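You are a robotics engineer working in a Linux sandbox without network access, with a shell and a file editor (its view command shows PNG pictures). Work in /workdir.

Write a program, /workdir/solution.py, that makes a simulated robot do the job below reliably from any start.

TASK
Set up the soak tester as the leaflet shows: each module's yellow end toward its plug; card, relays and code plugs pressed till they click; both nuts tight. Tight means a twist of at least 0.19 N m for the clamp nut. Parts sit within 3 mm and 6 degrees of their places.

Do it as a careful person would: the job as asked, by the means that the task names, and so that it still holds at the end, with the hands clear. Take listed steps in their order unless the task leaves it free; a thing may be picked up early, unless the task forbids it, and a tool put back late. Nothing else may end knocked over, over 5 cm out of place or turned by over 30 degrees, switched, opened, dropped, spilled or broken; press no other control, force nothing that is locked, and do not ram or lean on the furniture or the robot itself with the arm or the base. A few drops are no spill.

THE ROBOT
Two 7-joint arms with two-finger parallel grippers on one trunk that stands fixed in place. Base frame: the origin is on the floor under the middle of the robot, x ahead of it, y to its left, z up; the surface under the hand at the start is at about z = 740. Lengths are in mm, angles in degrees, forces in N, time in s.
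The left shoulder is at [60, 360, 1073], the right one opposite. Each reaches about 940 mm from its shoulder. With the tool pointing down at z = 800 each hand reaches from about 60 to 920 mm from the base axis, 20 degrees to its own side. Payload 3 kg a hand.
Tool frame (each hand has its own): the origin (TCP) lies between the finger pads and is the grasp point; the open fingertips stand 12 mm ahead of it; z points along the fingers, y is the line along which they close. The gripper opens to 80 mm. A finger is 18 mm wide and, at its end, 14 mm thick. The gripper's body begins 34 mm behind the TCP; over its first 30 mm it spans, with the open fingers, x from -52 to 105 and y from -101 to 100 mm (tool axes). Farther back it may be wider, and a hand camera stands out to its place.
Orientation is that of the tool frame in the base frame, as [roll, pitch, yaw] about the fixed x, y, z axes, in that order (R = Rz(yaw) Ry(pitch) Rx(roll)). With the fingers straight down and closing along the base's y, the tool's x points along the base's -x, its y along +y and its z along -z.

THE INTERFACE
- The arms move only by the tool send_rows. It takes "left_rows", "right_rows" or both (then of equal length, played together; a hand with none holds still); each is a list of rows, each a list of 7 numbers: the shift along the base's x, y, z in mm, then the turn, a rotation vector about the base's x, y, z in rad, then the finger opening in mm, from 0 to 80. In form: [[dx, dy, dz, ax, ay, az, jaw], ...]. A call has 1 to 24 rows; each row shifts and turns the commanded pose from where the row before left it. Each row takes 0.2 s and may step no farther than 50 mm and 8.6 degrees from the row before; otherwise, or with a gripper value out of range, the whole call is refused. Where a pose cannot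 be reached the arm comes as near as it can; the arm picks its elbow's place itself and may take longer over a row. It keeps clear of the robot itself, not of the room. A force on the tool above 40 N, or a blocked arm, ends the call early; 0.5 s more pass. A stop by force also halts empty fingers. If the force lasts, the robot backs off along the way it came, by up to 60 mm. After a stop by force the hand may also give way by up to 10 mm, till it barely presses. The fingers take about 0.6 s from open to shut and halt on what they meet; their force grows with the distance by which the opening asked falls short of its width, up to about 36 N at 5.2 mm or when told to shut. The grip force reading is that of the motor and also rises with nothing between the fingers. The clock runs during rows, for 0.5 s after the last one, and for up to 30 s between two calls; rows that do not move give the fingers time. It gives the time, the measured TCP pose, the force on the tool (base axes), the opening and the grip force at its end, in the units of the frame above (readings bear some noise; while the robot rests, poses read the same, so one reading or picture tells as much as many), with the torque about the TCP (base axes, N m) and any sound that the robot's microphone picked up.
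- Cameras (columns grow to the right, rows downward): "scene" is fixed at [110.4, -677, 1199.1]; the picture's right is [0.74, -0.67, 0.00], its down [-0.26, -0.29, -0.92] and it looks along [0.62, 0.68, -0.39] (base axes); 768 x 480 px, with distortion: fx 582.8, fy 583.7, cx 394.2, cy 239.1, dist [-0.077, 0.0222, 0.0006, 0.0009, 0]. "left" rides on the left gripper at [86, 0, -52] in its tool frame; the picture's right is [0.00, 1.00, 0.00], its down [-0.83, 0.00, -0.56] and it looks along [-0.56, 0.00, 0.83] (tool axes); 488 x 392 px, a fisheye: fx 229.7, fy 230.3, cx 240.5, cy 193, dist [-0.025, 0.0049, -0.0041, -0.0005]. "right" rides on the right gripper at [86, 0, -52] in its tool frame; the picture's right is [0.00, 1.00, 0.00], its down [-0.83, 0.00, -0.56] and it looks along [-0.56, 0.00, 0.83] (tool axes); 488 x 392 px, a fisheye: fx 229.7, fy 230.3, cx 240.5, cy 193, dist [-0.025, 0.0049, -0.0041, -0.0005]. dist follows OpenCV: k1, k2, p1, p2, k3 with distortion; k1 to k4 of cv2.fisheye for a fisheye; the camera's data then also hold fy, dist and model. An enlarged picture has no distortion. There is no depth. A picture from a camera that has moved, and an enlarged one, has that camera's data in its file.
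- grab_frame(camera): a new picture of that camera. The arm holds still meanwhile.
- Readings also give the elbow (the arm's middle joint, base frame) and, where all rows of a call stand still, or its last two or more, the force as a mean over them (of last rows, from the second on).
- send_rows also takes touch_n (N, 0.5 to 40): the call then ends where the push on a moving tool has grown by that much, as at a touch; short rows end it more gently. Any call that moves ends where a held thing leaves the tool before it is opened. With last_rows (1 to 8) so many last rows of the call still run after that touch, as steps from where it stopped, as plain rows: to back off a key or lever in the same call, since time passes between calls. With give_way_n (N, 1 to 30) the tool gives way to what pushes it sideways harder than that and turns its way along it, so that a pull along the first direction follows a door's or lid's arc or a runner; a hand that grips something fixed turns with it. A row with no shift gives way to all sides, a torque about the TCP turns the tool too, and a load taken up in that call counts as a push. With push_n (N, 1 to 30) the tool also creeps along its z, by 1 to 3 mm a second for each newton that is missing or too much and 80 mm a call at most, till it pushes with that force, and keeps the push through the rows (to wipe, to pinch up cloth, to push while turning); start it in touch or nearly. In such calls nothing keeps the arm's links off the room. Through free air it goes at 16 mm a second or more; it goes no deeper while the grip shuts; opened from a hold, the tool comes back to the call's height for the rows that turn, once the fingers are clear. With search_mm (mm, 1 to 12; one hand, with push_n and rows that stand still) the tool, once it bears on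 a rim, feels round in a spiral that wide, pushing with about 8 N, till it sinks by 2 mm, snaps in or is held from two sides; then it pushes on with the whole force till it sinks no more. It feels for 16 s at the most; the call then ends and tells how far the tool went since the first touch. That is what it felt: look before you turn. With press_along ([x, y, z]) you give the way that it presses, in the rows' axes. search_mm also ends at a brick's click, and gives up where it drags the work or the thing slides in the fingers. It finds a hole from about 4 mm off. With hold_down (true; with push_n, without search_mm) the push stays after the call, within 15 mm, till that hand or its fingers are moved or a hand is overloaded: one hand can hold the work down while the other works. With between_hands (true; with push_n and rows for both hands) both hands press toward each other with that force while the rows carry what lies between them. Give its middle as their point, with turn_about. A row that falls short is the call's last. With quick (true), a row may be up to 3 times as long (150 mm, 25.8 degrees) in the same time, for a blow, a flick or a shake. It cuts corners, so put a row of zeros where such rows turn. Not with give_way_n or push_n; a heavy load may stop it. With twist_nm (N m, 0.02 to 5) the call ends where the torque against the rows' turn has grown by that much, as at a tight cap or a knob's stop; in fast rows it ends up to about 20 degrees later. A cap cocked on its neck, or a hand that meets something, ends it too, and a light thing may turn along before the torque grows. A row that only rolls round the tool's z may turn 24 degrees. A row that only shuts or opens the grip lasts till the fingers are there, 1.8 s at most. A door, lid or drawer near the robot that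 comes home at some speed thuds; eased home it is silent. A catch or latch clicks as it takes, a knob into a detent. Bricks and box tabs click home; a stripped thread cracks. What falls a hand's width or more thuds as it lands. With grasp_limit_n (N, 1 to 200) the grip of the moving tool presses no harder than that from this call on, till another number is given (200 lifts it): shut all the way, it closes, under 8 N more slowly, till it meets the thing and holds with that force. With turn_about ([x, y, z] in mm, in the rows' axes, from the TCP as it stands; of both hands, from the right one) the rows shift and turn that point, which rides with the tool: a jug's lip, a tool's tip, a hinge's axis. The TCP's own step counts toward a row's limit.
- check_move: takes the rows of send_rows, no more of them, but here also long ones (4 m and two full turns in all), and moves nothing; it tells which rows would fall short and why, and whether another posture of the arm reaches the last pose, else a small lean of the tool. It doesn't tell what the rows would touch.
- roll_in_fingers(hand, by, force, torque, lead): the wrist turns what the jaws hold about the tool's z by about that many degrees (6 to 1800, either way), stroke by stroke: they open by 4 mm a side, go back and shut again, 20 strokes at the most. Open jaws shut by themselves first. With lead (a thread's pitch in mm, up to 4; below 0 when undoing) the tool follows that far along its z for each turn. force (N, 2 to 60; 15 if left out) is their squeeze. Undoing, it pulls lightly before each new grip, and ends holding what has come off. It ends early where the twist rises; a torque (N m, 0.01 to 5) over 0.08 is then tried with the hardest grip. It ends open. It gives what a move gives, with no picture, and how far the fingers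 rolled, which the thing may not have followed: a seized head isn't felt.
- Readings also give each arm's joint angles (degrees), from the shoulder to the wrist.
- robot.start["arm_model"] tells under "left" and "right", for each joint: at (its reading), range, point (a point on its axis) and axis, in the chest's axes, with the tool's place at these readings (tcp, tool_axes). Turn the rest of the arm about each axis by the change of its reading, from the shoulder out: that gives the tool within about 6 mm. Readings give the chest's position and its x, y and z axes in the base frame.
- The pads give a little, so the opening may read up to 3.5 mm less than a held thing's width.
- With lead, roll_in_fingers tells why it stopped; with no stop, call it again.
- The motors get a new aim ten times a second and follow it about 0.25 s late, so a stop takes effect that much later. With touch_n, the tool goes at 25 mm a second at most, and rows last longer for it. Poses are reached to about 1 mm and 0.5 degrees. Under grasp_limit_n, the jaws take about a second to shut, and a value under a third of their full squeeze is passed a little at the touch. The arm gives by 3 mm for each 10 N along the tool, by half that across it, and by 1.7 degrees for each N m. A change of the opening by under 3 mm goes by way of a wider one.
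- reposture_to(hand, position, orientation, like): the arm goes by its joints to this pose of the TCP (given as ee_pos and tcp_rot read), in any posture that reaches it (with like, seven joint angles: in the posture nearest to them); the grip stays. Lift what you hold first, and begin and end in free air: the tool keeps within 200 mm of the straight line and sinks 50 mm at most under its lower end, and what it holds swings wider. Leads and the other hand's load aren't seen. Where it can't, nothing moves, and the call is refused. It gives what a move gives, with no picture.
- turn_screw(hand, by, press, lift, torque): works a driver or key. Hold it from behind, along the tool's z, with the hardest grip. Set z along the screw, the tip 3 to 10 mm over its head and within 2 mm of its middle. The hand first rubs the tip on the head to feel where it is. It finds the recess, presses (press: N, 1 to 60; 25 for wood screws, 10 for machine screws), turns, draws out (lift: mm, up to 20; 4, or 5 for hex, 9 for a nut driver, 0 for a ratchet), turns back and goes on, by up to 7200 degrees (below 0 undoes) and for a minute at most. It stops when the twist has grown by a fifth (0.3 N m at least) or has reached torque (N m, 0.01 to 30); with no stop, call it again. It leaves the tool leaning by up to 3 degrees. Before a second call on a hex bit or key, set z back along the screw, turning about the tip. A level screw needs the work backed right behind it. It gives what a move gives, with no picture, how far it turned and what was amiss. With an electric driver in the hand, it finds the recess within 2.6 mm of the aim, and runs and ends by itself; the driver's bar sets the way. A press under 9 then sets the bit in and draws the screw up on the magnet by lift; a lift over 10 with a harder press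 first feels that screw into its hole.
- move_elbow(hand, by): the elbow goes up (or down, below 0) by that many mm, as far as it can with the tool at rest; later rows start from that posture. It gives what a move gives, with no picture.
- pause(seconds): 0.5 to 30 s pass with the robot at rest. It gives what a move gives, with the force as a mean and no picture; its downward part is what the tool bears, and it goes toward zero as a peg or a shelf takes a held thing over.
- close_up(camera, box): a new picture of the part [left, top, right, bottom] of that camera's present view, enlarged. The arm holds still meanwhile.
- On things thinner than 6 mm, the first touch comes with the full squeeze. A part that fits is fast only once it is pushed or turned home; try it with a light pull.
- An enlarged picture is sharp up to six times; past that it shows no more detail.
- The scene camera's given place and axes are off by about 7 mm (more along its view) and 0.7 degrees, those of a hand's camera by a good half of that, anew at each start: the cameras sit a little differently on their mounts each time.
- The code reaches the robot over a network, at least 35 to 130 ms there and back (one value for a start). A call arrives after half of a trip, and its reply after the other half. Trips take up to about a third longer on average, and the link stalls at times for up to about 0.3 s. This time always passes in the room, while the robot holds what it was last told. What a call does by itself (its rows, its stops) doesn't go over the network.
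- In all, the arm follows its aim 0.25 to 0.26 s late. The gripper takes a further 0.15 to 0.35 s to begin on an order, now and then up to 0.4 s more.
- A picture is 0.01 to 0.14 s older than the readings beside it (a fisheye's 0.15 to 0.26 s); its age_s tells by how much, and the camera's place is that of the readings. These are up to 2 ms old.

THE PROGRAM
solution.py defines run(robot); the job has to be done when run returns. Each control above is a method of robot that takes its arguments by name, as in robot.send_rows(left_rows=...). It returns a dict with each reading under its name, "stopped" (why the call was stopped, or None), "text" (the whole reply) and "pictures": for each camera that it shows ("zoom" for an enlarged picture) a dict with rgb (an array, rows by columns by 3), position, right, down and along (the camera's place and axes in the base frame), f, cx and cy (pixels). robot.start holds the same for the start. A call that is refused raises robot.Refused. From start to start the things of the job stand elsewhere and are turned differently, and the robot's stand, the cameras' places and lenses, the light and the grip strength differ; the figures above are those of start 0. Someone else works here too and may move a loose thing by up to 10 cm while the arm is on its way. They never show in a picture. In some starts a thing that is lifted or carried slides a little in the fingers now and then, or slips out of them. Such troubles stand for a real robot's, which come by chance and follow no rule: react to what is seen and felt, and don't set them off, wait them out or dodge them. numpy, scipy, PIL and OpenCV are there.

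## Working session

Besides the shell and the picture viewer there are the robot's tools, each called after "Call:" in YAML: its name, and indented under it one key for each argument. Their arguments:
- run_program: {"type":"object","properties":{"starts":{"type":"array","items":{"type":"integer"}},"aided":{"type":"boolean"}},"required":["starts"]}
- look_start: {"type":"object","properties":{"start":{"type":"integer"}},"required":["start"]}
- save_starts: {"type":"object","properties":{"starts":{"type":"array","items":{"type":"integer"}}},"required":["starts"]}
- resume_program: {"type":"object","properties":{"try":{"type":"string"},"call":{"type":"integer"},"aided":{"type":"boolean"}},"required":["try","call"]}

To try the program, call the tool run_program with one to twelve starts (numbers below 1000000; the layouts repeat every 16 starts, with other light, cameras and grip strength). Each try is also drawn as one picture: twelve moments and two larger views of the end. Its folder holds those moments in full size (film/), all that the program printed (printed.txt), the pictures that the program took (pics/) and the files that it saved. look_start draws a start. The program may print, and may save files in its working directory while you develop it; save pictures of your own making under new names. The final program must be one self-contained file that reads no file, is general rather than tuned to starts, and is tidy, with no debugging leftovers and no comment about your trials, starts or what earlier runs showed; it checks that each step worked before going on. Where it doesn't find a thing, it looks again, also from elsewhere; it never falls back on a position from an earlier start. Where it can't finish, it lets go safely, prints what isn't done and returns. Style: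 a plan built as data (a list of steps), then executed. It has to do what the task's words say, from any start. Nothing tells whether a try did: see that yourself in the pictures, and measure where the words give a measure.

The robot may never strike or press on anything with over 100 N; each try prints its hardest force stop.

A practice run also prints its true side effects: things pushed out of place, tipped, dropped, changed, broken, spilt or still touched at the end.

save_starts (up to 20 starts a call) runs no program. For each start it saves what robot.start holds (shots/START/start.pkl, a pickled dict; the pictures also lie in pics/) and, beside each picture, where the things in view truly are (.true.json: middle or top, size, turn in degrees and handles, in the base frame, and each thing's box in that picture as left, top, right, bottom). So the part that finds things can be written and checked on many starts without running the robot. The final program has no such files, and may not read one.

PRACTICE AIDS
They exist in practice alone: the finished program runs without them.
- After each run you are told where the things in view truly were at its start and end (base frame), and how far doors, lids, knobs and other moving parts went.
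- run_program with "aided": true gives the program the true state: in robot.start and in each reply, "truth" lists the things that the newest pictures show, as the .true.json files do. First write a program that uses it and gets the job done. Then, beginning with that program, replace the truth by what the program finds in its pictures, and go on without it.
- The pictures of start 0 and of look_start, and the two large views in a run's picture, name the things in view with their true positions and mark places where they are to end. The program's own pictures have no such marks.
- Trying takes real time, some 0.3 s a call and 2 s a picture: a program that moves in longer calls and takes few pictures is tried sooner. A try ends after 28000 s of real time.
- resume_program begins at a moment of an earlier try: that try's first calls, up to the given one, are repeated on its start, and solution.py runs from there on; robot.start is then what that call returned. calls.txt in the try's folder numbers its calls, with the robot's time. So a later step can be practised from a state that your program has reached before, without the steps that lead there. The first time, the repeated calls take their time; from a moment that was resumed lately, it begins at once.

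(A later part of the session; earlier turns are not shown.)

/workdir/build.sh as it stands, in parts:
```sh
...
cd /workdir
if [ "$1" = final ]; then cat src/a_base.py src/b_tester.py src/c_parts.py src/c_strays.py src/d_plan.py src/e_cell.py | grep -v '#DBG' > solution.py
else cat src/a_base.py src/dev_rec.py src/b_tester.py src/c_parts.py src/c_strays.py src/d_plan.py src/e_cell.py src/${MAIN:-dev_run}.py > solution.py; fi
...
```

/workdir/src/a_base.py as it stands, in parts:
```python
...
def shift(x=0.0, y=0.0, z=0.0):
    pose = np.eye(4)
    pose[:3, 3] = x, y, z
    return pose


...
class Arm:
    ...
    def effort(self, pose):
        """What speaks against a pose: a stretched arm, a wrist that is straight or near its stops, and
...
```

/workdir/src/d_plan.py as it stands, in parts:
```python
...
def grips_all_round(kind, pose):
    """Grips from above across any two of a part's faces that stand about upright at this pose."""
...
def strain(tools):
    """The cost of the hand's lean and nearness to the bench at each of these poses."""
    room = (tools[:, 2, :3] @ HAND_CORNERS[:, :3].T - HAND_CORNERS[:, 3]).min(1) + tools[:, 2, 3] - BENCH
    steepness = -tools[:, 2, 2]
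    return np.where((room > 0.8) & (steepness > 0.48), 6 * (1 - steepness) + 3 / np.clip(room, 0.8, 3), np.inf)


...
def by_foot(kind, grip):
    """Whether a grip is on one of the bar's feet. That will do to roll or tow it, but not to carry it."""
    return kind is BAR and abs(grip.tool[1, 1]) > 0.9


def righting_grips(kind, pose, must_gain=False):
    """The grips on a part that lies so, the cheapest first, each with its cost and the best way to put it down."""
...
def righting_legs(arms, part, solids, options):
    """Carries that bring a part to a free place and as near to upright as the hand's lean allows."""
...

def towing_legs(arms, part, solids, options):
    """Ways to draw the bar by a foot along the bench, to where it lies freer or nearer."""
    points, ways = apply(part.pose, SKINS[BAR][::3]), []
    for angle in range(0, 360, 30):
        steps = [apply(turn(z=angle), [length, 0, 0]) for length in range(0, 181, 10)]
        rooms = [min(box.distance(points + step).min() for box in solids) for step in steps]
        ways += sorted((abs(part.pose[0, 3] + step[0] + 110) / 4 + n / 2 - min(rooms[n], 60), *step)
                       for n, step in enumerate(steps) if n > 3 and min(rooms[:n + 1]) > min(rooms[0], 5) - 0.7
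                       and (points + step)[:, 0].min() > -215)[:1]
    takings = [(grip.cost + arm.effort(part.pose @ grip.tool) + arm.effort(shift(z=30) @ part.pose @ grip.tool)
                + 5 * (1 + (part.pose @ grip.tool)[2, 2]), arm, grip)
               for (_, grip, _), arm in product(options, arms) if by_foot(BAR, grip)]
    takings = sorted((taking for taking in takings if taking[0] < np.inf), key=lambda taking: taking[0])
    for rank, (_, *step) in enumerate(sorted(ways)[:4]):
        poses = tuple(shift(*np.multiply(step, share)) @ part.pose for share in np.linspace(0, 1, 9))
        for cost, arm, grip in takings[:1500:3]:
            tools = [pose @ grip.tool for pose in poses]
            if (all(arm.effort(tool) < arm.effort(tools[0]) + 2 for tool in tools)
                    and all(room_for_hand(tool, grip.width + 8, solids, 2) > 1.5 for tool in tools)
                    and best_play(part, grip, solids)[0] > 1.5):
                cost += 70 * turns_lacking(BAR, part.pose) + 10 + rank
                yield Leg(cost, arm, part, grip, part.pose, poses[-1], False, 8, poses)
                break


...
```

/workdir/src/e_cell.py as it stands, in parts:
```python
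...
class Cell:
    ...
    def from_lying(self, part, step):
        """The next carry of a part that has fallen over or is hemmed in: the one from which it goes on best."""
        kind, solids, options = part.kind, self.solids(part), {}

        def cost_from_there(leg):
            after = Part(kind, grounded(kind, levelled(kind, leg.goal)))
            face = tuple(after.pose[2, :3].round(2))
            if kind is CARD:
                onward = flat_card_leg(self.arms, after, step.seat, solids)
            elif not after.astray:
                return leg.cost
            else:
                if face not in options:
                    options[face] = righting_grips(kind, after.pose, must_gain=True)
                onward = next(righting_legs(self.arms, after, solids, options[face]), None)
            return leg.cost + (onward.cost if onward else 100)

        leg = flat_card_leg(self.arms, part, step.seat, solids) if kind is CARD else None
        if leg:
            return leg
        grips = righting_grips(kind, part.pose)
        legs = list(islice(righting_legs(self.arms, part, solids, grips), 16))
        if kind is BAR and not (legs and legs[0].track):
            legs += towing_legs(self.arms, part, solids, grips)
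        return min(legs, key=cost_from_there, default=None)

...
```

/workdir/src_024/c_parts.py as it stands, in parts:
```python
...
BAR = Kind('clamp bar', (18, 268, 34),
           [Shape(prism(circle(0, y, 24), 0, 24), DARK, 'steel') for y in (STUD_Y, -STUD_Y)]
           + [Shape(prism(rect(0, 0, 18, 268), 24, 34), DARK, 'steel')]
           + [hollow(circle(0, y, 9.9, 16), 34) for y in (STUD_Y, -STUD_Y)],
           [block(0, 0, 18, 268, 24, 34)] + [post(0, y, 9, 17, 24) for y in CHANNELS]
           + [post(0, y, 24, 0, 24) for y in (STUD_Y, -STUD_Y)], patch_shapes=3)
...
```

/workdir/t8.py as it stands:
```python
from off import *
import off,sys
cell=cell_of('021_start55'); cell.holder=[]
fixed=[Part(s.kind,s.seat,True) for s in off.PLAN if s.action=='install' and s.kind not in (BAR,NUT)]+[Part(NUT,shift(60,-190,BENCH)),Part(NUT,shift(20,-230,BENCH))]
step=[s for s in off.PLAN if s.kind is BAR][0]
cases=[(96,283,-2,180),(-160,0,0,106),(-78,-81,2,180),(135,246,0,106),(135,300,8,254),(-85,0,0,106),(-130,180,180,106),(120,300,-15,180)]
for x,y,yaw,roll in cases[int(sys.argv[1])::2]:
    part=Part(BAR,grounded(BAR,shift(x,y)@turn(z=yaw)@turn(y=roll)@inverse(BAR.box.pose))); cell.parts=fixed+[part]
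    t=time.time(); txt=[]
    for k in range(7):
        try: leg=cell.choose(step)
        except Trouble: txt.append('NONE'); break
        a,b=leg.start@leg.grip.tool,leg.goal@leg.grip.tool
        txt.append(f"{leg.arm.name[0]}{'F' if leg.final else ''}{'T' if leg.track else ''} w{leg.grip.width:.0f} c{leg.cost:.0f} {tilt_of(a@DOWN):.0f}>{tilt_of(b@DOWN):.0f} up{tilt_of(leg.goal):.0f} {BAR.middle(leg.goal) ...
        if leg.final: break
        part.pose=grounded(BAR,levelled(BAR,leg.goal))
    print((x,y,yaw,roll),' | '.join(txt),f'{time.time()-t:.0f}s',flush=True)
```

```bash
cd /workdir; sed -n 380,730p src/e_cell.py
```

```text
    def choose(self, step):
        """The next carry for a step. A part that has gone astray comes first, since it may be in the way."""
        loose = self.loose(step.kind)
        for parts in [[part] for part in loose if part.astray] + [[part for part in loose if not part.astray]]:
            leg = self.toward_seat(parts, step)
            for part in parts:
                leg = leg or self.from_lying(part, step)
            if leg:
                return leg
        raise Trouble(f'no {step.kind.name} is within reach')

    # ---- taking and putting

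    def approach(self, leg):
        """Looks at the part from three sides, and ends over it with the fingers set. Returns its pose."""
        arm, part, grip, pose = leg.arm, leg.part, leg.grip, leg.start
        kind, solids = part.kind, self.solids(part)
        self.use(arm, 25 if max(tilt_of(end @ grip.tool @ DOWN) for end in (leg.start, leg.goal)) > 28 else 65)
        height = kind.corners(pose)[:, 2].max() + TIP + 14 - (pose @ grip.tool)[2, 3]
        for rise in (grip.back(pose, height + more) for more in range(0, 41, 5)):
            if room_for_hand(rise @ pose @ grip.tool, grip.width + leg.play, solids) > 4:
                break
        first, second = self.viewpoints(arm, kind, pose, rise @ pose @ grip.tool, solids)
        self.travel(arm, first, jaw=80)
        views = [arm.close_up(kind.corners(pose), 14)]
        pose = self.measure(views, part, pose, (6, 3, 1.5, 0.7))
        self.travel(arm, second)
        if arm.contorted(90):
            raise Trouble(f'the {arm.name} arm is contorted')
        views.append(arm.close_up(kind.corners(pose)))
        pose = self.measure(views, part, pose, (3, 1.5, 0.7))
        arm.set_jaw(grip.width + leg.play)
        self.travel(arm, rise @ pose @ grip.tool)
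        views.append(arm.close_up(kind.corners(pose)))
        part.pose = self.measure(views, part, pose, (1.5, 0.8, 0.5, 0.4))
        dump('take', kind.name, views, part.pose)  #DBG
        return part.pose

    def take(self, leg):
        """Grips the part and lifts it clear."""
        arm, part, grip, kind = leg.arm, leg.part, leg.grip, leg.part.kind
        pose = self.approach(leg)
        arm.move(shift(z=arm.overhang) @ pose @ grip.tool, step=6, touch_n=8)
        width = arm.set_jaw(0)
        if not grip.width - 5 < width < grip.width + 2:
            raise Trouble(f'the fingers did not close on the {kind.name}')
        view = arm.close_up(kind.corners(pose), 6)
        held = grip.centred(inverse(view.tool) @ pose)
        found = self.look_in_hand(view, part, held)
        log('  grip', width, (view.tool @ (found.pose - held))[:3, 3], turn_of(found.pose @ inverse(held)), round(found.share, 2))  #DBG
        self.load, arm.keeps_level = Load(leg, found.pose, found.share, width), kind is BAR
        arm.move(shift(z=1 if leg.track else 16 if kind is CARD or part.astray else 8) @ arm.aim, step=5)

    def move_on_bench(self, poses):
        """Rolls the load over or tows it, with its far end resting on the bench."""
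        arm, part, grip = self.load.leg.arm, self.load.leg.part, self.load.leg.grip
        poses = [part.pose @ inverse(poses[0]) @ pose for pose in poses]
        arm.move(*(shift(z=1.5 + arm.overhang) @ grounded(part.kind, pose) @ grip.tool for pose in poses), step=3)
        arm.feel(4, 2, step=0.5)
        log('  rolled', round(self.height_over(poses[-1]), 2), arm.reading('joint angles').round(), arm.reading('wrist_force'), arm.reading('wrist_torque'), arm.reading('width'))  #DBG
        dump('hand', part.kind.name, [arm.close_up(part.kind.corners(poses[-1]))], poses[-1])  #DBG
        self.let_go(poses[-1])
        part.pose = grounded(part.kind, levelled(part.kind, poses[-1]))

    def check_load(self):
        """Makes sure that the part is still in the fingers and notes how it has slid there.

        Tells whether its pose could be made out.
        """
        load = self.load
        arm, part = load.leg.arm, load.leg.part
        if abs(arm.reading('width') - load.width) > 3:
            raise Trouble(f'the {part.kind.name} has left the fingers')
        view = arm.close_up(part.kind.corners(arm.pose @ load.held), 20)
        now = self.look_in_hand(view, part, load.held, (1, 0.6, 0.4))
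        if now.share < 0.85 * load.share:
            slid = [inverse(view.tool) @ shift(z=-depth) @ view.tool @ load.held for depth in (0, 3, 6)]
            fits = [self.look_in_hand(view, part, held, (2.5, 1.5, 1, 0.6, 0.4)) for held in slid]
            now = max([now, *fits], key=lambda found: found.count)
        if now.share < 0.65 * load.share or part.kind is CARD and load.leg.grip.rough:
            log('  PIVOT?', round(now.share, 2))  #DBG
            now = self.look_in_hand(view, part, now.pose, pivoting=True)
        log('  hand', (view.tool @ (now.pose - load.held))[:3, 3], turn_of(now.pose @ inverse(load.held)), round(now.share, 2), arm.reading('width'))  #DBG
        dump('hand', part.kind.name, [view], view.tool @ load.held)  #DBG
        if now.share > 0.55 * load.share:
            load.held = now.pose
        return load.held is now.pose

    def height_over(self, goal):
        return (self.load.leg.arm.pose @ self.load.held)[2, 3] - goal[2, 3]

    def let_go(self, goal):
        """Opens the fingers a little and draws the hand up; from under an overhang it first backs out."""
        load, self.load = self.load, None
        arm, part = load.leg.arm, load.leg.part
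        arm.set_jaw(load.width + 5)
        part.pose = goal
        if room_to_grip(load.leg.grip, goal, load.width + 8, [box.at(goal) for box in part.kind.solids]) < 0.5:
            arm.move(arm.aim @ shift(z=-30), step=3)
        arm.move(load.leg.grip.back(goal, np.ptp(part.kind.corners(goal)[:, 2]) + 18) @ arm.aim, step=8)

    def set_down(self, goal):
        """Puts the load on the bench; let go at a slant, it tips onto a face."""
        load = self.load
        arm, part = load.leg.arm, load.leg.part
        height = 16 if part.kind is CARD else 9
        self.travel(arm, shift(z=height) @ goal @ inverse(load.held))
        self.check_load()
        arm.move(shift(z=height - 2) @ goal @ inverse(load.held), step=3)
        arm.feel(height + 12, 3)
        log('  down', round(self.height_over(goal), 2), arm.reading('joint angles').round())  #DBG
        self.let_go(goal)
        if part.astray:
            part.pose = grounded(part.kind, levelled(part.kind, goal))

    def guide_in(self, seat):
        """Lowers the load onto its guides, trying round about if it lands beside them."""
        load = self.load
        arm, kind = load.leg.arm, load.leg.part.kind
        how, solids = HANDLING[kind], self.solids(load.leg.part)
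        tool = seat @ inverse(load.held)
        release = next((lift for lift in np.arange(0, how.drop, 0.25)
                        if room_for_hand(shift(z=lift - arm.overhang) @ tool, load.width + 5, solids) > 0.7), how.drop)
        for n, across in enumerate(SEARCH):
            if n % 3 == 2:
                self.check_load()
                tool = seat @ inverse(load.held)
            aim = shift(*apply(turn(z=yaw_of(tool @ DOWN)), [*across, 0])) @ tool
            for height in (5, 3.5, 2)[n > 0:]:
                arm.move(shift(z=how.entry + height) @ aim, step=2)
            log('  over', across, (arm.pose - aim)[:2, 3], end='')  #DBG
            arm.feel(how.entry + 2 - (release - 0.5 if release else -3), 10 if how.clicks else 8)
            log(' left', round(self.height_over(seat), 2), 'of', release, (arm.pose - aim)[:2, 3], arm.reading('wrist_force'), arm.heard)  #DBG
            if 'snap' in arm.heard or self.height_over(seat) < max(how.entry - 3, 2):
                return release
            arm.move(shift(z=how.entry + 4 - self.height_over(seat)) @ arm.aim, step=2)
        raise Trouble(f'the {kind.name} does not go in')

    def press_home(self, seat):
        arm = self.load.leg.arm
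        for force in (15, 22, 30):
            if 'snap' not in arm.heard:
                arm.feel(self.height_over(seat) + 0.7 * force, force)
                log('  press', force, round(self.height_over(seat), 2), arm.heard)  #DBG
        if 'snap' not in arm.heard:
            raise Trouble('no click was heard')

    def screw_on(self, seat):
        """Sets the nut on its stud, turns it till the thread has caught, and runs it down."""
        load = self.load
        arm = load.leg.arm
        yaws = arm.stroke(seat @ inverse(load.held))
        for height, step in ((8, 40), (5, 2), (3.5, 2), (2, 2)):
            arm.move(shift(z=HANDLING[NUT].entry + height) @ seat @ turn(z=yaws[0]) @ inverse(load.held), step=step)
        arm.feel(9, 4)
        log('  on stud', round(self.height_over(seat), 2), (arm.pose @ load.held - seat)[:2, 3], arm.reading('wrist_force'), CALLS[0], yaws[0], yaws[-1])  #DBG
        stroke, on_top = [arm.aim @ turn(z=yaws[0] - yaw) for yaw in yaws], self.height_over(seat)
        if abs(on_top - HANDLING[NUT].entry) > 2.5:
            raise Trouble('the nut does not meet its stud')
        arm.play(stroke, push_n=5)
        arm.restart()
        log('  caught', round(self.height_over(seat), 2), (arm.pose @ load.held - seat)[:2, 3], arm.reading('wrist_force'), arm.reply['stopped'])  #DBG
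        if self.height_over(seat) > on_top - 0.3:
            arm.play(stroke[::-1])
            raise Trouble('the thread does not catch')
        for _ in range(6):
            arm.command('roll_in_fingers', hand=arm.name, by=1500, force=20, torque=0.15, lead=NUT_LEAD)
            arm.restart()
            log('  roll', round(self.height_over(seat), 2), arm.reply['stopped'], arm.reply['fingers rolled'], arm.reply['strokes'], arm.reading('width'), arm.heard)  #DBG
            if arm.reading('width') < NUT.size[0] - 5:
                raise Trouble('the nut has left its stud')
            if arm.reply['stopped'] and self.height_over(seat) < 2.5:
                break
        arm.jaw = load.width = NUT.size[0] + 10

    def inspect(self, arm, part):
        """Looks from two sides whether a part lies as it should."""
        kind, seat, solids = part.kind, part.pose, self.solids(part)
        views = [arm.close_up(kind.corners(seat), 12)]
        self.travel(arm, self.viewpoints(arm, kind, seat, arm.aim, solids)[1])
        views.append(arm.close_up(kind.corners(seat), 12))
        found = fit(views, kind, seat, (2, 2, 2, 4, 4, 0.01 if kind is NUT else 4), (3, 1.5, 0.8, 0.5), solids)
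        log('  seated', (inverse(seat) @ found.pose)[:3, 3], turn_of(inverse(seat) @ found.pose), round(found.share, 2))  #DBG
        dump('seated', kind.name, views, seat)  #DBG
        if found.share < 0.5 or not sits(kind, found.pose, seat):
            self.lose(part, seat)
            raise Trouble(f'the {kind.name} does not lie right')

    def put_in(self, seat):
        """Puts the load in its place and makes sure that it sits there."""
        load = self.load
        arm, part, how = load.leg.arm, load.leg.part, HANDLING[load.leg.part.kind]
        self.travel(arm, shift(z=how.entry + 8) @ seat @ inverse(load.held))
        if not self.check_load() or part.kind is NUT and tilt_of(load.held @ DOWN) > 4:
            load.held = shift(z=10) @ load.held
            raise Trouble(f'the {part.kind.name} has turned in the fingers')
        arm.heard = ''
        if part.kind is NUT:
            self.screw_on(seat)
        else:
            release = self.guide_in(seat)
            if how.clicks:
                self.press_home(seat)
            elif self.height_over(seat) > release + 1:
                arm.feel(self.height_over(seat) - release + 6, 12)
                log('  more', round(self.height_over(seat), 2))  #DBG
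        part.seated = how.clicks
        self.let_go(seat)
        if not how.clicks:
            self.inspect(arm, part)
            part.seated = True

    def put_back(self):
        """Puts the load down where it came from, or else on a free spot."""
        load = self.load
        arm, part, grip = load.leg.arm, load.leg.part, load.leg.grip
        kind, solids = part.kind, self.solids(part)
        if over_plate((arm.pose @ load.held)[:3, 3]):
            arm.move(shift(z=HANDLING[kind].entry + 8) @ arm.aim, step=4)
        places = places_to_lie(arm, kind, grip, best_way_to_lie(kind, grip)[1], solids, arm.aim)
        self.set_down(next(places, part.pose) if part.astray else part.pose)

    def recover(self):
        """After trouble: gets the hand empty and clear."""
        arm, load = self.busy, self.load
        arm.play([arm.aim] * 3)
        if load and not load.leg.track and abs(arm.reading('width') - load.width) < 3:
            try:
                self.put_back()
            except OutOfReach:
                self.park(arm)
                raise
            self.lose(load.leg.part, load.leg.part.pose)
            return
        if load:
            log('LOST', load.leg.part.kind.name, 'from', load.leg.start[:3, 3], 'stop', arm.aim[:3, 3], 'call', CALLS[0], arm.heard)  #DBG
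            self.lose(load.leg.part, arm.pose @ load.held)
        self.load = None
        arm.set_jaw(arm.reading('width') + 6)
        with suppress(OutOfReach):
            if load and load.leg.track:
                arm.move(arm.aim @ shift(z=-30), step=3)
            arm.move(shift(z=max(0, 90 - arm.aim[2, 3])) @ arm.aim, step=10)

    # ---- the steps of the plan

    def carry(self, leg):
        log(leg.part.kind.name, 'call', CALLS[0], leg.arm.name, 'final' if leg.final else 'via', leg.goal[:2, 3], leg.goal[2, :3], round(leg.cost, 1), leg.start[:2, 3], round(yaw_of(leg.start)), 'grip', round(leg.grip.width, 1), leg.grip.tool[:3, 3], turn_of(leg.grip.tool @ DOWN).round())  #DBG
        try:
            self.take(leg)
            if leg.track:
                self.move_on_bench(leg.track)
            else:
                (self.put_in if leg.final else self.set_down)(leg.goal)
        except Trouble:
            leg.arm.mishaps.append(leg.start @ leg.grip.tool)
            raise
        if not leg.final and (tilt_of(leg.goal) > 1 or tilt_of(leg.start) > 30):
            self.review(leg.part)

    def gather(self, step):
        """Brings to the front those parts that the filled tester would screen off."""
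        for _ in range(CARRIES):
            legs = (self.to_front(part) or part.astray and self.from_lying(part, step)
                    for part in self.loose(step.kind) if part.astray or self.blocked_later(part))
            leg = next(filter(None, legs), None)
            if not leg:
                return
            self.carry(leg)

    def install(self, step):
        """Brings a part to its seat, in as many carries as it takes."""
        for _ in range(CARRIES):
            for part in self.parts:
                if part.kind is step.kind and sits(step.kind, part.pose, step.seat):
                    if part.seated or not HANDLING[step.kind].clicks:
                        part.pose, part.seated = step.seat, True
                        return
            self.carry(self.choose(step))
        raise Trouble(f'the {step.kind.name} does not come to stand')

    def tighten(self, step):
        """Turns a nut that is down with the hardest grip, until the wrist feels enough twist."""
        arm = max(self.arms, key=lambda arm: arm.side * step.seat[1, 3])
        start = step.seat @ tool_pose((0, 0, 16), 30 - 50 * arm.side)
        self.use(arm)
        self.travel(arm, shift(z=30) @ start, jaw=NUT.size[0] + 12)
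        for torque in NUT_TORQUES:
            arm.move(start, step=6, touch_n=8)
            if abs(arm.set_jaw(0) - NUT.size[0]) > 4:
                raise Trouble('the nut is not on its stud')
            twists = []
            for _ in range(3):
                arm.play([arm.aim])
                twists.append(arm.reading('wrist_torque')[2])
            stopped = arm.play([start @ turn(z=3 * k) for k in range(1, 25)],
                               twist_nm=max(torque - float(np.mean(twists)), 0.1))
            log('  twist', torque, np.round(twists, 2), stopped and stopped[:90], arm.reading('wrist_torque')[2], arm.reading('grasp_force'), arm.heard)  #DBG
            arm.set_jaw(NUT.size[0] + 12)
            if stopped and 'torque' in stopped:
                arm.move(shift(z=45) @ arm.aim, step=8)
                return
        raise Trouble('the nut does not come tight')

    def carry_out(self, step):
        """Does one step of the plan, in several attempts if need be."""
        for attempt in range(ATTEMPTS):
            try:
                if attempt:
                    self.recover()
                    self.take_stock(step.kind, attempt - 1)
                getattr(self, step.action)(step)
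                return
            except SETBACKS as trouble:
                print(f'{step.name}: {str(trouble)[:110]}')
                log('TROUBLE call', CALLS[0], self.busy.pose[:3, 3], self.busy.heard, self.busy.reading('joint angles').round())  #DBG
                if attempt > 4:  #DBG
                    break  #DBG
        raise Trouble(f'{step.name}: given up')

    def stand_down(self):
        """Puts down what is held and takes the hands out of the way."""
        for action in (self.recover, lambda: self.park(self.busy)) if self.busy else ():
            try:
                action()
            except SETBACKS as trouble:
                print(trouble)


def run(robot):
    cell, left_to_do = Cell(robot), list(PLAN)
    try:
        cell.prepare()
        cell.survey()
        while left_to_do:
            cell.carry_out(left_to_do[0])
            del left_to_do[0]
        print('the soak tester is set up')
    except SETBACKS as trouble:
        print(trouble)
        print('not done:', ', '.join(f'{step.action} {step.name}' for step in left_to_do))
    cell.stand_down()
```

```bash
cd /workdir; cat ed.py; python - <<'E'
from ed import *
import re
p='src/d_plan.py'; s=open(p).read()
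s=s.replace("def towing_legs(arms, part, solids, options):","def towing_legs(arms, part, solids):")
old=s[s.index("    takings = [(grip.cost + arm.effort(part.pose @ grip.tool)"):s.index("    takings = sorted((taking for")]
new='''    grips = [grip for grip in grips_all_round(BAR, part.pose) if by_foot(BAR, grip)]
    tools = part.pose @ np.reshape([grip.tool for grip in grips], (-1, 4, 4))
    takings = [(grip.cost + taking + arm.effort(tool) + arm.effort(shift(z=30) @ tool), arm, grip)
               for grip, tool, taking in zip(grips, tools, strain(tools)) if taking < np.inf for arm in arms]
'''
s=s.replace(old,new); open(p,'w').write(s)
p='src/e_cell.py'; s=open(p).read()
s=s.replace('''        grips = righting_grips(kind, part.pose)
        legs = list(islice(righting_legs(self.arms, part, solids, grips), 16))
''','''        legs = list(islice(righting_legs(self.arms, part, solids, righting_grips(kind, part.pose)), 16))
''').replace("towing_legs(self.arms, part, solids, grips)","towing_legs(self.arms, part, solids)")
open(p,'w').write(s)
E
./build.sh; (timeout 550 python t8.py 0 > /tmp/t80.txt 2>&1 &); timeout 550 python t8.py 1; sleep 5; cat /tmp/t80.txt
```

```text
def sub(f,a,b,n=1):
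    s=open(f'/workdir/src/{f}.py').read(); assert s.count(a)>=1,(f,a); assert n==0 or s.count(a)==n,(f,a,s.count(a)); open(f'/workdir/src/{f}.py','w').write(s.replace(a,b))
def between(f,a,b,new):
    s=open(f'/workdir/src/{f}.py').read(); i=s.index(a); j=s.index(b,i) if b else len(s); open(f'/workdir/src/{f}.py','w').write(s[:i]+new+s[j:])
(-160, 0, 0, 106) lT w24 c91 1>1 up106 [-140.  -35.] | r w10 c90 15>0 up90 [ -50. -280.] | rT w24 c31 30>53 up22 [ -50. -255.] | rF w18 c8 4>4 up0 [8. 0.] 69s
(135, 246, 0, 106) lT w24 c94 24>24 up106 [135. 206.] | lT w24 c93 25>25 up105 [135. 386.] | lT w24 c100 20>20 up105 [ 45. 542.] | lT w24 c91 5>5 up105 [-95. 542.] | l w10 c84 15>0 up90 [-50. 280.] | lT w24 c31 30>53 up22 [-63. 258.] | l w18 c4 0>0 up0 [-130.  -80.] 58s
(-85, 0, 0, 106) lT w24 c91 1>1 up106 [-145.    0.] | l w10 c90 15>0 up90 [-90. 200.] | rT w24 c30 30>53 up22 [-103.  222.] | rF w18 c8 8>8 up0 [8. 0.] 57s
(120, 300, -15, 180) lT w24 c165 20>20 up180 [120. 340.] | lT w24 c165 20>20 up180 [120. 380.] | lT w24 c164 15>15 up180 [ 42. 335.] | l w18 c151 0>0 up180 [-50. 280.] | lT w24 c89 30>42 up108 [-50. 258.] | lT w24 c31 30>53 up22 [-50. 233.] | l w18 c7 0>0 up0 [-130.   40.] 331s
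(96, 283, -2, 180) lT w24 c162 15>15 up180 [  6. 439.] | l w18 c151 0>0 up180 [-50. 280.] | lT w24 c89 30>42 up108 [-50. 258.] | lT w24 c31 30>53 up22 [-50. 233.] | l w18 c7 0>0 up0 [-130.   40.] | rF w18 c4 4>4 up0 [8. 0.] 223s
(-78, -81, 2, 180) lT w24 c162 0>0 up180 [-139. -116.] | lT w24 c92 20>50 up110 [-160. -117.] | r w10 c87 15>0 up90 [ -50. -280.] | rT w24 c31 30>53 up22 [ -50. -255.] | rF w18 c8 4>4 up0 [8. 0.] 232s
(135, 300, 8, 254) l w10 c92 25>18 up90 [-90. 280.] | lT w24 c32 30>53 up22 [-90. 255.] | l w18 c7 0>0 up0 [-130.  -80.] | rF w18 c4 4>4 up0 [8. 0.] 44s
```

View /workdir/start0/pics/000_scene.png

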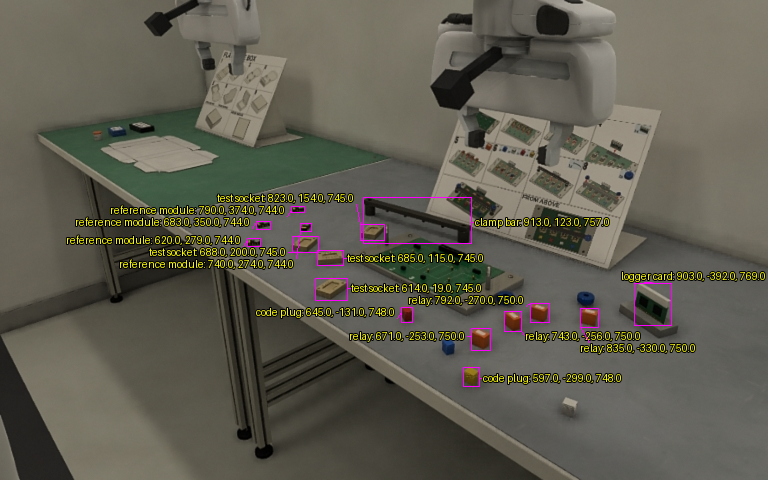

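```bash
cd /workdir; cat src/dev_topple.py; cat src/dev_run.py; cat off.py | head -80; ls runs | tail -15
```

```text
def run(robot):
    robot = Rec(robot)
    cell = Cell(robot)
    cell.prepare()
    cell.survey()
    rng = np.random.default_rng(int(abs(cell.arms[0].correction[0, 3]) * 1e6))
    for kind in (BAR, CARD):
        step = [s for s in PLAN if s.kind is kind][0]
        try:
            keep(cell)
            part = cell.loose(kind)[0]
            if kind is BAR:
                leg = cell.to_front(part); goal = leg.goal; roll = rng.choice((-1, 1)) * 32
            else:
                for _ in range(200):
                    goal = shift(rng.uniform(-135, -85), rng.uniform(-100, 60), BENCH) @ turn(z=rng.uniform(-40, 40))
                    if room_for_part(kind, shift(z=20) @ goal, cell.solids(part)[1:], 19) > 18 and (leg := best_leg(cell.arms, part, goal, cell.solids(part), False, np.inf)): break
                goal = leg.goal; roll = 14 * np.sign(goal[0, 0])
            cell.take(leg); arm, load = leg.arm, cell.load
            pose = shift(z=8) @ grounded(kind, goal @ turn(y=roll))
            if kind is BAR:
                for roll in (roll, -roll):
                    for up in range(4, 30, 2):
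                        pose = shift(z=up) @ grounded(kind, goal @ turn(y=roll))
                        if room_for_hand(pose @ inverse(load.held), 40, cell.solids(part)) > 2: break
                    if arm.reaches(pose @ inverse(load.held)): break
            cell.travel(arm, shift(z=20) @ pose @ inverse(load.held)); arm.move(pose @ inverse(load.held), step=5)
            arm.set_jaw(50 if kind is BAR else 30); arm.move(arm.aim @ shift(z=-60), step=10)
            cell.load = None; cell.lose(part, pose)
            cell.take_stock(kind, 0)
            if kind is CARD and cell.loose(kind):
                leg = dragging_leg(cell.arms, cell.loose(kind)[0], cell.solids(cell.loose(kind)[0]))
                log('FORCED DRAG', leg is not None)
                if leg: cell.carry(leg)
        except Trouble as trouble:
            print('SETUP', trouble)
            cell.recover()
        try:
            keep(cell)
            cell.carry_out(step)
        except Trouble as trouble:
            print('NOT DONE', trouble)
            cell.stand_down()
    cell.stand_down()


def run(robot):
    robot = Rec(robot)
    cell = resumed(robot)
    try:
        if cell is None:
            cell = Cell(robot)
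            cell.prepare()
            cell.survey()
        for step in PLAN[SKIP:]:
            keep(cell)
            cell.carry_out(step)
    except Trouble as trouble:
        print('NOT DONE', trouble)
    cell.stand_down()
# offline helpers
import pickle, glob, json, time
log=print
for _f in ('a_base','b_tester','c_parts','c_strays','d_plan'): exec(open(f'/workdir/src/{_f}.py').read())
np.set_printoptions(precision=2, suppress=True, linewidth=170)
class FakeArm:
    def __init__(s,corr,frame,gain=np.ones(3),w=80): s.correction,s.frame,s.gain,s.w=corr,frame,gain,w
    def reading(s,what): return s.w
def surveys():
    for d in sorted(glob.glob('runs/009_*')+glob.glob('runs/010_*')):
        S=pickle.load(open(d+'/survey.pkl','rb')); n=int(d.split('start')[1]); out={}
        for arm in ('left','right'):
            pics,corr,tester=S[arm]
            g=bench_gain(View(pics[3],FakeArm(corr,np.eye(4))))
            out[arm]=([View(p,FakeArm(corr,tester,g)) for p in pics],tester)
        yield n,out,json.load(open(f'shots/{n}/pics/000_scene.true.json'))['things']
def draw(view,items,solids=()):
    im=np.clip(view.rgb,0,255).astype(np.uint8).copy()
    for kind,pose in items:
        for sh in kind.shapes:
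            p,n=outline_of(view,kind,sh,pose,solids)
            if len(p):
                for q in view.project(apply(pose,p)): cv2.circle(im,tuple(int(round(a)) for a in q),0,(255,0,255),-1)
    return im[::-1,::-1]
def save(ims,name,cols=4,scale=1.0):
    h=max(i.shape[0] for i in ims); w=max(i.shape[1] for i in ims)
    W=np.zeros((h*((len(ims)+cols-1)//cols),w*min(cols,len(ims)),3),np.uint8)
    for k,i in enumerate(ims): W[k//cols*h:k//cols*h+i.shape[0],k%cols*w:k%cols*w+i.shape[1]]=i
    if scale!=1: W=cv2.resize(W,None,fx=scale,fy=scale,interpolation=cv2.INTER_AREA)
    cv2.imwrite(name,W[...,::-1])
from PIL import Image
CAL0={'right':np.array([-0.13,-2.17,1.51,-0.11,0.05,-0.47]),'left':np.array([0.74,2.38,6.02,-0.07,-0.21,-0.08])}
BRD0={'right':nudge(np.array([779.67,-50.77,754.11,0,0,0.1])),'left':nudge(np.array([780.18,-50.61,753.39,0,0,-0.05]))}
def load4(k,arm):
    f=f'runs/004_start0/pics/{k:03d}_zoom'; c=json.load(open(f+'.json')); c['rgb']=np.array(Image.open(f+'.png').convert('RGB'))
    return View(c,FakeArm(nudge(CAL0[arm]),BRD0[arm],np.ones(3)*1.05))
def records(d):
    out=[]
    with open(sorted(glob.glob(f'runs/{d}*'))[0]+'/rec.pkl','rb') as f:
        while True:
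            try: out.append(pickle.load(f))
            except EOFError: return out
def pic(R,i):
    p=list(R[i][2]['pictures'].values())[0]
    return {**p,'rgb':cv2.imdecode(p['rgb'],1)}
KN={k.name:k for k in KINDS}; KN['bar']=BAR
def dumps(d,R=None):
    R=R or records(d); out=[]
    with open(sorted(glob.glob(f'runs/{d}*'))[0]+'/dump.pkl','rb') as f:
        while True:
            try: tag,name,vs,pose=pickle.load(f)
            except EOFError: return out
            views=[]
            for call,cam,tool,op,gain in vs:
                v=View(pic(R,call),FakeArm(np.eye(4),np.eye(4),gain,op)); v.camera,v.tool=cam,tool; v.call=call; v.arm=R[call][1]['camera']; views.append(v)
            out.append((tag,KN[name],views,pose))
def cell_of(d,call=None):
    import zlib,types
    g=globals()
    if 'Cell' not in g or True:
        g.setdefault('CALLS',[0]); g['dump']=lambda *a:None
        exec(open('/workdir/src/e_cell.py').read(),g)
    f=open(sorted(glob.glob(f'runs/{d}*'))[0]+'/states.pkl','rb'); S={}
    while True:
        try: c,z=pickle.load(f); S[c]=z
        except EOFError: break
    st=pickle.loads(zlib.decompress(S[call or min(S)]))
    real=Arm.__init__; Arm.__init__=lambda s,r,n:None; cell=Cell(None); Arm.__init__=real
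    for a,dd in zip(cell.arms,st['arms']): a.mishaps=[]; a.keeps_level=False; vars(a).update(dd)
    cell.parts=[Part(KN[n],dd['pose'],dd['seated']) for n,dd in st['parts']]; cell.lost_near={}
    cell.holder=[Box(*b) for b in st['holder']]; cell.leaflet=[Box(*b) for b in st['leaflet']]; cell.busy=cell.arms[st['busy']]
    return cell
def strays():
    out=[]
    for n,k,vs,info in pickle.load(open('/tmp/strays.pkl','rb')):
        views=[]
        for data,cam,tool,op,gain in vs:
            v=View(data,FakeArm(np.eye(4),np.eye(4),gain,op)); v.camera,v.tool=cam,tool; views.append(v)
        out.append((n,KN[k],views,info))
    return out
023_start2
023_start3
023_start5
024_start62
024_start63
024_start64
024_start65
024_start66
024_start67
024_start68
024_start69
024_start70
024_start71
024_start72
024_start73
```

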